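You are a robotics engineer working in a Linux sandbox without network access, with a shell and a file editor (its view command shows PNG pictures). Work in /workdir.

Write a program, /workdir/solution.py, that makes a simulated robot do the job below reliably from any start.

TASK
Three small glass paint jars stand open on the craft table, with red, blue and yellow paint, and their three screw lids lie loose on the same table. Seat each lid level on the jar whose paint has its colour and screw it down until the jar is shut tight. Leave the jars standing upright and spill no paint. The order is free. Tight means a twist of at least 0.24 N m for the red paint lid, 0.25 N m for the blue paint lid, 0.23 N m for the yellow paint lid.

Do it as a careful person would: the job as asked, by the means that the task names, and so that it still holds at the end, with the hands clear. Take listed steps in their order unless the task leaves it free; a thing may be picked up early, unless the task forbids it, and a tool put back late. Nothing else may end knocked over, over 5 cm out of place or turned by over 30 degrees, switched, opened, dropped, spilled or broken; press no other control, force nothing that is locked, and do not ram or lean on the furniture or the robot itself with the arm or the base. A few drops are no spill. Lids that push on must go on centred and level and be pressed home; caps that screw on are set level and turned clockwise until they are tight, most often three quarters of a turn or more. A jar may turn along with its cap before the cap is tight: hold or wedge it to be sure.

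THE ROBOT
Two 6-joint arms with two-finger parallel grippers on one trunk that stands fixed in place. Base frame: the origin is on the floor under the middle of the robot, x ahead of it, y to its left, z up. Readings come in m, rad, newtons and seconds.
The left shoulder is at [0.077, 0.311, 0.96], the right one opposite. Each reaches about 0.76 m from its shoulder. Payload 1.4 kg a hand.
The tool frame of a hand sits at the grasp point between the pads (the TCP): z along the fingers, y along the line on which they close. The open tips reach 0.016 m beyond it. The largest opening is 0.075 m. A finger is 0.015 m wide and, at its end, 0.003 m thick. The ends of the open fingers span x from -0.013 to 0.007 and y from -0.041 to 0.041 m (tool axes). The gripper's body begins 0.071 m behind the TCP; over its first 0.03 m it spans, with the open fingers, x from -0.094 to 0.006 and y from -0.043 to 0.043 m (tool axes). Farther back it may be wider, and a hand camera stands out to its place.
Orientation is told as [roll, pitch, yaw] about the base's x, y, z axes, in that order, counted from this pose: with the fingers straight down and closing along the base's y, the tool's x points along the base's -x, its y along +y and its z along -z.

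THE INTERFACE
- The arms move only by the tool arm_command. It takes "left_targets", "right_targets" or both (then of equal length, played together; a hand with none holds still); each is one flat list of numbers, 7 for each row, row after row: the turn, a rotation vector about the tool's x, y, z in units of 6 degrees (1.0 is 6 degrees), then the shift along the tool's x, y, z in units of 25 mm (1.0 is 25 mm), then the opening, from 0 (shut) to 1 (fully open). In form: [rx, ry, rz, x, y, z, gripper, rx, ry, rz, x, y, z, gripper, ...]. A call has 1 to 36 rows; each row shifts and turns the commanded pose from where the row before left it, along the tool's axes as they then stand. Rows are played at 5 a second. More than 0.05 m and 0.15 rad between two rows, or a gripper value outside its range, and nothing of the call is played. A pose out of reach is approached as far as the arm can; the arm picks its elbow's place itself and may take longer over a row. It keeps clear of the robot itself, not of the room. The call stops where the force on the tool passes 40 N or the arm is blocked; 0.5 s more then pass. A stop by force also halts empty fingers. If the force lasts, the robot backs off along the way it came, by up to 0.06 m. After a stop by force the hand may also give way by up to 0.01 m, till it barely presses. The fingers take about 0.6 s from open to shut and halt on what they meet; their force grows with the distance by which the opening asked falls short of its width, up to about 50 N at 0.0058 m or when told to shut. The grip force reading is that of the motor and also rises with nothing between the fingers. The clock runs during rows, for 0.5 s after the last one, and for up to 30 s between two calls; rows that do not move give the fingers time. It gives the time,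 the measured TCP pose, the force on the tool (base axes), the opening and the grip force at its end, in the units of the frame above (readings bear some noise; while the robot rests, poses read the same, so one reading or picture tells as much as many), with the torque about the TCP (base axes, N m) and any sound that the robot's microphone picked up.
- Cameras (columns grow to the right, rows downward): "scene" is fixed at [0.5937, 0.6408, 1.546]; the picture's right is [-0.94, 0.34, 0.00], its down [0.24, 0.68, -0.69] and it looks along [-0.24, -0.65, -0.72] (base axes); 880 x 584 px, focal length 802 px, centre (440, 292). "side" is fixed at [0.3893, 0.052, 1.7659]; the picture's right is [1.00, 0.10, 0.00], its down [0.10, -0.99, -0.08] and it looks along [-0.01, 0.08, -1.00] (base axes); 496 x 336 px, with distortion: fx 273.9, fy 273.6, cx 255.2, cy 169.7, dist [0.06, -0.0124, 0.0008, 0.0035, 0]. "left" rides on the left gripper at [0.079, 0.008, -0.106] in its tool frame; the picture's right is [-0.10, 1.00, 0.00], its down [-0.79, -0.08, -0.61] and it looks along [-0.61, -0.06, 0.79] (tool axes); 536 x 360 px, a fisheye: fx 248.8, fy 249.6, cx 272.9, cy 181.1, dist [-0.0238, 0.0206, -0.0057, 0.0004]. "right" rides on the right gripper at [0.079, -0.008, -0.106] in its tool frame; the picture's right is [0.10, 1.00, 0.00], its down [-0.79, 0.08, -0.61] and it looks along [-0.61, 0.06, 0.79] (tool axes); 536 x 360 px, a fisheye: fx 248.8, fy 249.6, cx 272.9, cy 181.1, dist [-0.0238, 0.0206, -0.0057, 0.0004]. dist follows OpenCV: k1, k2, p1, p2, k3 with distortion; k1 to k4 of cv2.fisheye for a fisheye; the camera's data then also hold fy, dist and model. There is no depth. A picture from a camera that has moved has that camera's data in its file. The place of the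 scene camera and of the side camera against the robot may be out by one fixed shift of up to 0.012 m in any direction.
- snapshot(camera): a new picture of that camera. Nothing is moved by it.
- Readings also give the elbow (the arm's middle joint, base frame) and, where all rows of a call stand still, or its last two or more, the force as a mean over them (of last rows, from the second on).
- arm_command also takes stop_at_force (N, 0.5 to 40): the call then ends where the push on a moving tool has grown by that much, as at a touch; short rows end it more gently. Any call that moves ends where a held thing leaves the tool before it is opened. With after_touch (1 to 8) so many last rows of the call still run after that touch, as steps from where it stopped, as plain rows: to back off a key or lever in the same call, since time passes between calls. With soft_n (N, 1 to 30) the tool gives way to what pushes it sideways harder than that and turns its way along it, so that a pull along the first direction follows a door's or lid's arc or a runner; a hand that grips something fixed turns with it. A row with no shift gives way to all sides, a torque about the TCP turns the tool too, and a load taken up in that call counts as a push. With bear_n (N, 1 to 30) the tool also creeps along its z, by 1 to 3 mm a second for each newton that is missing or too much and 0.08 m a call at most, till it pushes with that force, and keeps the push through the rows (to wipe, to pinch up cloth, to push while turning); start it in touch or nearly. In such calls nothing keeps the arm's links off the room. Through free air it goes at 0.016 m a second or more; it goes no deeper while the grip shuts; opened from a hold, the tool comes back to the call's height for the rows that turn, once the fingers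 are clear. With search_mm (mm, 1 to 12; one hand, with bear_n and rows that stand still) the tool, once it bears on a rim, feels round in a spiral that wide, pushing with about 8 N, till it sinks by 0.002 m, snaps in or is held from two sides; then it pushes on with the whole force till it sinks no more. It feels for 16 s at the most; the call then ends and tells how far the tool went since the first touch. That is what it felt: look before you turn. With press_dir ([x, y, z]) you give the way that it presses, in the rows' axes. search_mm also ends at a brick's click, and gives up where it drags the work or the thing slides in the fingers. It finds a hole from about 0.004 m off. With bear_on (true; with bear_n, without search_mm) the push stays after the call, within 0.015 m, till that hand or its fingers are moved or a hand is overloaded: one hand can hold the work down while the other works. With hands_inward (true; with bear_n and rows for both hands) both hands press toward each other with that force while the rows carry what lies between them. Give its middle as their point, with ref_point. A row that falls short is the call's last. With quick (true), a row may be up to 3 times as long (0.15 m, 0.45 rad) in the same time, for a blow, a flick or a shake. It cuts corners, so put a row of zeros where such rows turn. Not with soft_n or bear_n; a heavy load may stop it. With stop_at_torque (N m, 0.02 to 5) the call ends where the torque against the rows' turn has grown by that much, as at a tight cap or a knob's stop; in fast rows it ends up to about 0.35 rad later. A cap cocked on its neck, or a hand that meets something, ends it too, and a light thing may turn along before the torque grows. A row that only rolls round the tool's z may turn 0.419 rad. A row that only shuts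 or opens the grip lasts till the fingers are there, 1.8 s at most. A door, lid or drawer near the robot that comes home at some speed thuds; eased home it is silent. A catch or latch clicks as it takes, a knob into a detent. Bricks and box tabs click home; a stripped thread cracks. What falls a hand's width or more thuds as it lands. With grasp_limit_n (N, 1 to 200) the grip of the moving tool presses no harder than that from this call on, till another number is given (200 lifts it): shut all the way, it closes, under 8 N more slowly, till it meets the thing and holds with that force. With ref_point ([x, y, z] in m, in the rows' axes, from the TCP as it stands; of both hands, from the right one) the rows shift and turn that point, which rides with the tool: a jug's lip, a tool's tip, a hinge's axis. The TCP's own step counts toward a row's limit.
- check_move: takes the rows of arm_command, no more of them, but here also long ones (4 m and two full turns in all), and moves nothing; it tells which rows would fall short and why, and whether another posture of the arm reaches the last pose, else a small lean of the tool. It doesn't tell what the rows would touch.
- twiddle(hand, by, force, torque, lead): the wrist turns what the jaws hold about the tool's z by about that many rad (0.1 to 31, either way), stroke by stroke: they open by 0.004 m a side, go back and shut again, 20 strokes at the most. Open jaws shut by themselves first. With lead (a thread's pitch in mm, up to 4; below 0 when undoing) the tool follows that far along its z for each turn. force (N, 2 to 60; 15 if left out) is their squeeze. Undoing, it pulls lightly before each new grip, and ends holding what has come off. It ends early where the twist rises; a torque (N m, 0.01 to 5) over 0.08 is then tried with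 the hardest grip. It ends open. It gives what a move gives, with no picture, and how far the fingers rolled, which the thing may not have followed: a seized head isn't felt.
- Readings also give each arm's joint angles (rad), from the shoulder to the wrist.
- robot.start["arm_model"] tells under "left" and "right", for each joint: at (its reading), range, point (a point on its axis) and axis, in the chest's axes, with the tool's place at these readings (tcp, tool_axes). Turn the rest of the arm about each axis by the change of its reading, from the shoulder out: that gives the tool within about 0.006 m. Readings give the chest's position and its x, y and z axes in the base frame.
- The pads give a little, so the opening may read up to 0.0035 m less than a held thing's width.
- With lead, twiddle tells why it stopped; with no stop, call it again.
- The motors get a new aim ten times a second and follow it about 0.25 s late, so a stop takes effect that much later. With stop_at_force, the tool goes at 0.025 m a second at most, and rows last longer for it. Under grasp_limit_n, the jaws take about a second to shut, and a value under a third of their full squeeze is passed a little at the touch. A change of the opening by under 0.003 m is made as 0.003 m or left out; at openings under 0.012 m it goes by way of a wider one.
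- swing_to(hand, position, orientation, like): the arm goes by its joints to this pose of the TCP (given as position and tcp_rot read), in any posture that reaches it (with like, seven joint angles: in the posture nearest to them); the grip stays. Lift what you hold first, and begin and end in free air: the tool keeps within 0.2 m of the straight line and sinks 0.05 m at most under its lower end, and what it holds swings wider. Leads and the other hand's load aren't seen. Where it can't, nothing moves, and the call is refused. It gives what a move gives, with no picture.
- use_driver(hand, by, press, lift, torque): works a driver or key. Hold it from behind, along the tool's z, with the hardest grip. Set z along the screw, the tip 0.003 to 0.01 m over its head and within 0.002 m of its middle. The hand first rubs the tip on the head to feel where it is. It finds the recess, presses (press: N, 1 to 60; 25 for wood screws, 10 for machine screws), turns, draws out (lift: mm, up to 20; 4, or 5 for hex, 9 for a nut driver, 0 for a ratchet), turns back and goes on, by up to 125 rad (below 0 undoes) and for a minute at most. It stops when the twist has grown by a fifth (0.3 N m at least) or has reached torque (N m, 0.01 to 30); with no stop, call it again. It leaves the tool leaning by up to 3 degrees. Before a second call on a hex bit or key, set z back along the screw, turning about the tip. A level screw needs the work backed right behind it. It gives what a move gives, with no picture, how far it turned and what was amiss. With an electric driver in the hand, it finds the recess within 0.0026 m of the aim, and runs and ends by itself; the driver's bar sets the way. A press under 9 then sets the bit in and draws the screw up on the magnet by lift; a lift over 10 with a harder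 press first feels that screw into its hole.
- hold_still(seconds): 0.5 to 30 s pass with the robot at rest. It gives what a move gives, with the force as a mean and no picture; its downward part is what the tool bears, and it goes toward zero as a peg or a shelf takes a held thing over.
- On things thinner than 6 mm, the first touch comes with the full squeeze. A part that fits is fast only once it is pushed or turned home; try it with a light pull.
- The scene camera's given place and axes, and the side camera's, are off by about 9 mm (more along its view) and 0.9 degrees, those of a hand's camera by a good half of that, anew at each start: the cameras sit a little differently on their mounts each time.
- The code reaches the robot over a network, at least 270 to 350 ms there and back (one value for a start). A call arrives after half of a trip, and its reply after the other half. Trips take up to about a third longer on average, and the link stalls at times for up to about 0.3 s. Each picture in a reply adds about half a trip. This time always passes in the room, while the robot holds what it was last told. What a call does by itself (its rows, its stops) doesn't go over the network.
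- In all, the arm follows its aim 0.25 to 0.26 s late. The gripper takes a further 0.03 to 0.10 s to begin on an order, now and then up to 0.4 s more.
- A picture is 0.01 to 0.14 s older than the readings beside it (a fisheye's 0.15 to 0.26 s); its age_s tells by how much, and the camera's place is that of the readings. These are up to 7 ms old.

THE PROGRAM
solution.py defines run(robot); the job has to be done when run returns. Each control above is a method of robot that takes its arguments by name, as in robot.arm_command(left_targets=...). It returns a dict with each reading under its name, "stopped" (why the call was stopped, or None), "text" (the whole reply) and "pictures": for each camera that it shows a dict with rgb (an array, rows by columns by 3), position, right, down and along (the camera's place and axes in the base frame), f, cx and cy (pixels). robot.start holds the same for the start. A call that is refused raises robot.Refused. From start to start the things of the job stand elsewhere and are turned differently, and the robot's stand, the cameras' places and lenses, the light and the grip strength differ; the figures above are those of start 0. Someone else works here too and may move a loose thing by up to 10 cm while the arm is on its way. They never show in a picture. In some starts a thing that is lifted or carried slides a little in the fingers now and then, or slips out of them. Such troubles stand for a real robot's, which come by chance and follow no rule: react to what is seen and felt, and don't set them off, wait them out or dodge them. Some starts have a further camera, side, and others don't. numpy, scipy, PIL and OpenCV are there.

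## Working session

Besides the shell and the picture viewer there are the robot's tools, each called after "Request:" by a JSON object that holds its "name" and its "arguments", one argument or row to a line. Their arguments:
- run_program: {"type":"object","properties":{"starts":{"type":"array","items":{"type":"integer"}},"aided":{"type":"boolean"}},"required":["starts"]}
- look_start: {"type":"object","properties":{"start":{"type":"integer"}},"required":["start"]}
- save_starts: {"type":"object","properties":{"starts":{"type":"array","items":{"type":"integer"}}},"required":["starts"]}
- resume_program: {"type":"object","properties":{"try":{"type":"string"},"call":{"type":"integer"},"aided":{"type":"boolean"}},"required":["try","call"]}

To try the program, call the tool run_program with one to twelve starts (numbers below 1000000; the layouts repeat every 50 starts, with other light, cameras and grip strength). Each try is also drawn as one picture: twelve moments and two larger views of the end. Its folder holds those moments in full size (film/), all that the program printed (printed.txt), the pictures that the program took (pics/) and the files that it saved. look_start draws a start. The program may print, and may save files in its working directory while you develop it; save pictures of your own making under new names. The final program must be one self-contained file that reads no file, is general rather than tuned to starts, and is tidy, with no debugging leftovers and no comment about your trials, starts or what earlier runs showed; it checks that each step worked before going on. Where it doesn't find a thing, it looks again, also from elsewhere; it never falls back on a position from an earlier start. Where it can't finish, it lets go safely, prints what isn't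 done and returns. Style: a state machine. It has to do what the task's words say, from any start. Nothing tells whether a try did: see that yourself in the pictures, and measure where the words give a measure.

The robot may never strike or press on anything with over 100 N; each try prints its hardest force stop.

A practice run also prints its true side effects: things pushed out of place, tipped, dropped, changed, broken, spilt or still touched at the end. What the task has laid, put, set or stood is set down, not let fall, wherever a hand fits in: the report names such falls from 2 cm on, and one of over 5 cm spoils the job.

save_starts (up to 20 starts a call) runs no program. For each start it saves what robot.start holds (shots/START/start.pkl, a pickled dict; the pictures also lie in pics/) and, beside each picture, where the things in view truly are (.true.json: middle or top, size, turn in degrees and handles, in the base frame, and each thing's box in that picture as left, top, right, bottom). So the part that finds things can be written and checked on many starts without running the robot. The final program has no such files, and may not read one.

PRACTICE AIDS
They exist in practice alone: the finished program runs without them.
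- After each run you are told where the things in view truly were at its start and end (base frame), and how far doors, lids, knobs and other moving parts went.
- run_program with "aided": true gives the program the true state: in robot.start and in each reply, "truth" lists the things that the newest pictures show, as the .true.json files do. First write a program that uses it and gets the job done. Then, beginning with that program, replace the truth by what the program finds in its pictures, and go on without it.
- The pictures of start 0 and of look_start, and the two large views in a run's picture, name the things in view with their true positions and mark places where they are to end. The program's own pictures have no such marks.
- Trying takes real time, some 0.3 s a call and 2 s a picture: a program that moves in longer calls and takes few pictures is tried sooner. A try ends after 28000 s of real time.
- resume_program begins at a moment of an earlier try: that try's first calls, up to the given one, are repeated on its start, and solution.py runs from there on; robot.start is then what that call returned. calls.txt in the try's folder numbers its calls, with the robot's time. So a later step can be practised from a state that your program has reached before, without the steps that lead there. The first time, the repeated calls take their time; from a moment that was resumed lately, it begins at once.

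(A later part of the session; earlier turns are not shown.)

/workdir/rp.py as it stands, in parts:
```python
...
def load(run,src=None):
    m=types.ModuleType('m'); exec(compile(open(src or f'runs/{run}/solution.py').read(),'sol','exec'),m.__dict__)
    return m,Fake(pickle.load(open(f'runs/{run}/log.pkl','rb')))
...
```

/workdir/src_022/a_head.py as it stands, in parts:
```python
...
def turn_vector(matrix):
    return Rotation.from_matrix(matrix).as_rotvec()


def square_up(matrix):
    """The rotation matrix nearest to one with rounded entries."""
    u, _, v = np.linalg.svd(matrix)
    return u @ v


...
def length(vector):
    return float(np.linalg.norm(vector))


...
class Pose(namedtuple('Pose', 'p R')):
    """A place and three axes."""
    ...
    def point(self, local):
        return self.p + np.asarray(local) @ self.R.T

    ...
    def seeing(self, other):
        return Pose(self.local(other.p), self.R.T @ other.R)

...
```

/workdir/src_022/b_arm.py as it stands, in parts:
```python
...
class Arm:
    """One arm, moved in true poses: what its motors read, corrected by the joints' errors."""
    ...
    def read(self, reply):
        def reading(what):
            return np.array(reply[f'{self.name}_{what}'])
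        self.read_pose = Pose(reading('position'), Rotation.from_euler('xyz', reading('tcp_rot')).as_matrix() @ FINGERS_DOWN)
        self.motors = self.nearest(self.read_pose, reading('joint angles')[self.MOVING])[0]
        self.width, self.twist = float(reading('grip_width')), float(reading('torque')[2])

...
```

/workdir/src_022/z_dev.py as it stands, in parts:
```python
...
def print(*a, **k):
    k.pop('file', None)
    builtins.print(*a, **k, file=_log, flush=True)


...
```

```bash
cd /workdir && cat > q9.py <<'E'
import pickle,glob,sys,numpy as np
exec(''.join(open(f'src_022/{f}.py').read() for f in ('a_head','b_arm','c_vision','d_map','e_plan')))
np.set_printoptions(precision=2,suppress=True,linewidth=200)
class RB: pass
alld=[]
for run in sorted(glob.glob('runs/022*')):
    L=pickle.load(open(f'{run}/log.pkl','rb'))
    rb=RB(); rb.start=L[0][2]; A={n:Arm(rb,n) for n in('left','right')}; m0={}; mv={'left':[],'right':[]}
    def given(p): return Pose(np.array(p['position']), square_up(np.array([p[k] for k in ('right', 'down', 'along')]).T))
    for h,a in A.items(): m0[h]=a.read_pose.seeing(given(rb.start['pictures'][h]))
    for i,(n,kw,r) in enumerate(L):
        if n=='snapshot':
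            h=kw['camera']; a=A[h]; m=a.read_pose.seeing(given(r['pictures'][h]))
            mv[h].append(np.r_[m.p-m0[h].p,turn_vector(m.R@m0[h].R.T)]*1e3)
            alld.append(length(given(r['pictures'][h]).p-a.read_pose.point(m0[h].p))*1e3)
        if n!='arm_command': continue
        for a in A.values(): a.read(r)
    for h in mv:
        v=np.array(mv[h]); print(run,h[0],'med',np.median(v,0),'mad',np.median(np.abs(v-np.median(v,0)),0),'first',v[0])
print(np.percentile(alld,[50,80,90,95,98,99,100]))
print(L[0][2]['pictures']['left']['position'],L[0][2]['pictures']['left']['along'],L[0][2]['left_tcp_rot'])
E
python3 q9.py
```

```text
runs/022_start0 l med [-0.06 -0.23 -0.06 -0.03  1.02 -0.51] mad [0.19 0.18 0.2  0.41 0.46 0.62] first [ 0.09  0.14  0.17  0.85 -0.63 -1.03]
runs/022_start0 r med [ 0.41 -0.25 -0.1   0.3  -1.71 -0.05] mad [0.07 0.16 0.14 0.7  0.5  0.6 ] first [ 0.41  0.02 -0.24  1.02 -1.66  0.55]
runs/022_start13 l med [ 0.1   0.23  0.1   0.87 -0.44 -0.43] mad [0.19 0.19 0.13 0.66 0.54 0.4 ] first [ 0.34  0.17  0.47  1.61 -1.32 -0.08]
runs/022_start13 r med [-0.02 -0.07  0.16  0.3  -0.42  0.33] mad [0.14 0.17 0.16 0.62 0.49 0.4 ] first [-0.    0.    0.   -0.11  0.04  0.18]
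runs/022_start14 l med [ 0.1  -0.12 -0.15 -1.5  -0.75 -0.09] mad [0.12 0.11 0.17 0.81 0.7  0.42] first [ 0.26 -0.07  0.04  0.51 -0.89  0.41]
runs/022_start14 r med [-0.01 -0.02  0.23 -0.17  1.13 -0.33] mad [0.12 0.22 0.15 0.44 0.75 0.39] first [-0.35  0.19  0.35  0.25  1.05 -0.86]
runs/022_start15 l med [-0.1  -0.25  0.36  0.25 -0.27 -0.27] mad [0.08 0.13 0.19 0.45 0.43 0.51] first [-0.03 -0.14 -0.    0.37  1.03  0.29]
runs/022_start15 r med [ 0.28  0.2   0.03  0.08  0.59 -1.41] mad [0.3  0.06 0.12 0.59 1.16 0.52] first [ 0.42  0.13  0.09  0.08 -0.15 -1.08]
runs/022_start16 l med [-0.31 -0.04 -0.28 -0.71  0.24  0.11] mad [0.16 0.21 0.13 0.76 0.7  0.77] first [-0.42  0.02 -0.29  0.    1.69  0.99]
runs/022_start16 r med [-0.09 -0.22  0.24 -0.39  0.49 -1.07] mad [0.18 0.11 0.17 0.5  0.83 0.55] first [ 0.31  0.34  0.24 -0.4  -0.54  0.05]
runs/022_start17 l med [-0.    0.12  0.21 -0.67 -0.25  0.11] mad [0.25 0.18 0.1  0.68 0.43 0.35] first [-0.27  0.11  0.31 -0.18  1.03  0.09]
runs/022_start17 r med [-0.2   0.08 -0.25 -0.69  0.2   0.17] mad [0.12 0.18 0.18 0.61 0.55 0.36] first [-0.1  -0.    0.   -0.29 -0.14  0.19]
runs/022_start18 l med [ 0.25  0.   -0.23 -0.49  0.03 -1.12] mad [0.23 0.14 0.18 0.63 0.72 0.33] first [ 0.26 -0.05 -0.45  0.68 -0.76 -0.71]
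runs/022_start18 r med [-0.23 -0.36 -0.07 -1.23  0.17  1.54] mad [0.3  0.19 0.12 0.69 0.31 0.69] first [-0.19 -0.43 -0.09 -0.72  0.24  0.36]
runs/022_start19 l med [ 0.06 -0.47 -0.3  -0.62  0.08  0.58] mad [0.19 0.2  0.23 0.49 0.72 0.55] first [-0.06  0.    0.17 -0.66  1.02  0.58]
runs/022_start19 r med [ 0.2  -0.12 -0.09 -0.34  0.27 -0.48] mad [0.22 0.09 0.11 0.64 0.37 0.34] first [ 0.25 -0.08  0.03  0.79 -0.94 -0.59]
runs/022_start20 l med [ 0.09 -0.18 -0.19  0.56  1.11  0.41] mad [0.12 0.2  0.14 0.56 0.72 0.36] first [-0.03 -0.   -0.09  0.33  0.49  0.41]
runs/022_start20 r med [-0.4   0.04 -0.16 -0.49  0.49 -0.21] mad [0.26 0.2  0.17 0.76 0.4  0.64] first [-0.5  -0.14 -0.2  -2.08 -0.06 -0.28]
runs/022_start21 l med [-0.01 -0.35 -0.07  0.52  0.04 -0.87] mad [0.2  0.16 0.15 0.53 0.51 0.3 ] first [-0.27 -0.29  0.23  0.7   0.14 -2.88]
runs/022_start21 r med [-0.2  -0.14 -0.27  0.93  0.72 -0.54] mad [0.16 0.15 0.13 0.76 0.53 0.47] first [ 0.   -0.1  -0.   -0.15  0.01  0.25]
runs/022_start22 l med [0.15 0.35 0.1  0.67 0.55 0.38] mad [0.21 0.11 0.1  0.76 0.6  0.45] first [-0.16  0.37  0.16  1.05 -0.4  -0.83]
runs/022_start22 r med [-0.37  0.18 -0.19  1.15  0.52  0.44] mad [0.15 0.11 0.11 0.69 0.55 0.72] first [-0.38  0.13 -0.19 -0.06  1.05  0.33]
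runs/022_start30 l med [-0.12 -0.13  0.08  1.55 -0.69 -1.5 ] mad [0.12 0.14 0.22 0.66 0.58 0.47] first [-0.03 -0.09  0.    1.44 -1.36 -1.48]
runs/022_start30 r med [-0.01 -0.25  0.18 -0.56 -0.33 -0.84] mad [0.11 0.17 0.17 0.54 0.46 1.09] first [ 0.11 -0.12 -0.18 -0.78 -0.31 -1.43]
[0.49 0.73 0.86 1.01 1.44 2.03 5.32]
[0.18 0.47 1.09] [ 0.61 -0.05 -0.79] [0.008, 0.0, 0.006]
```

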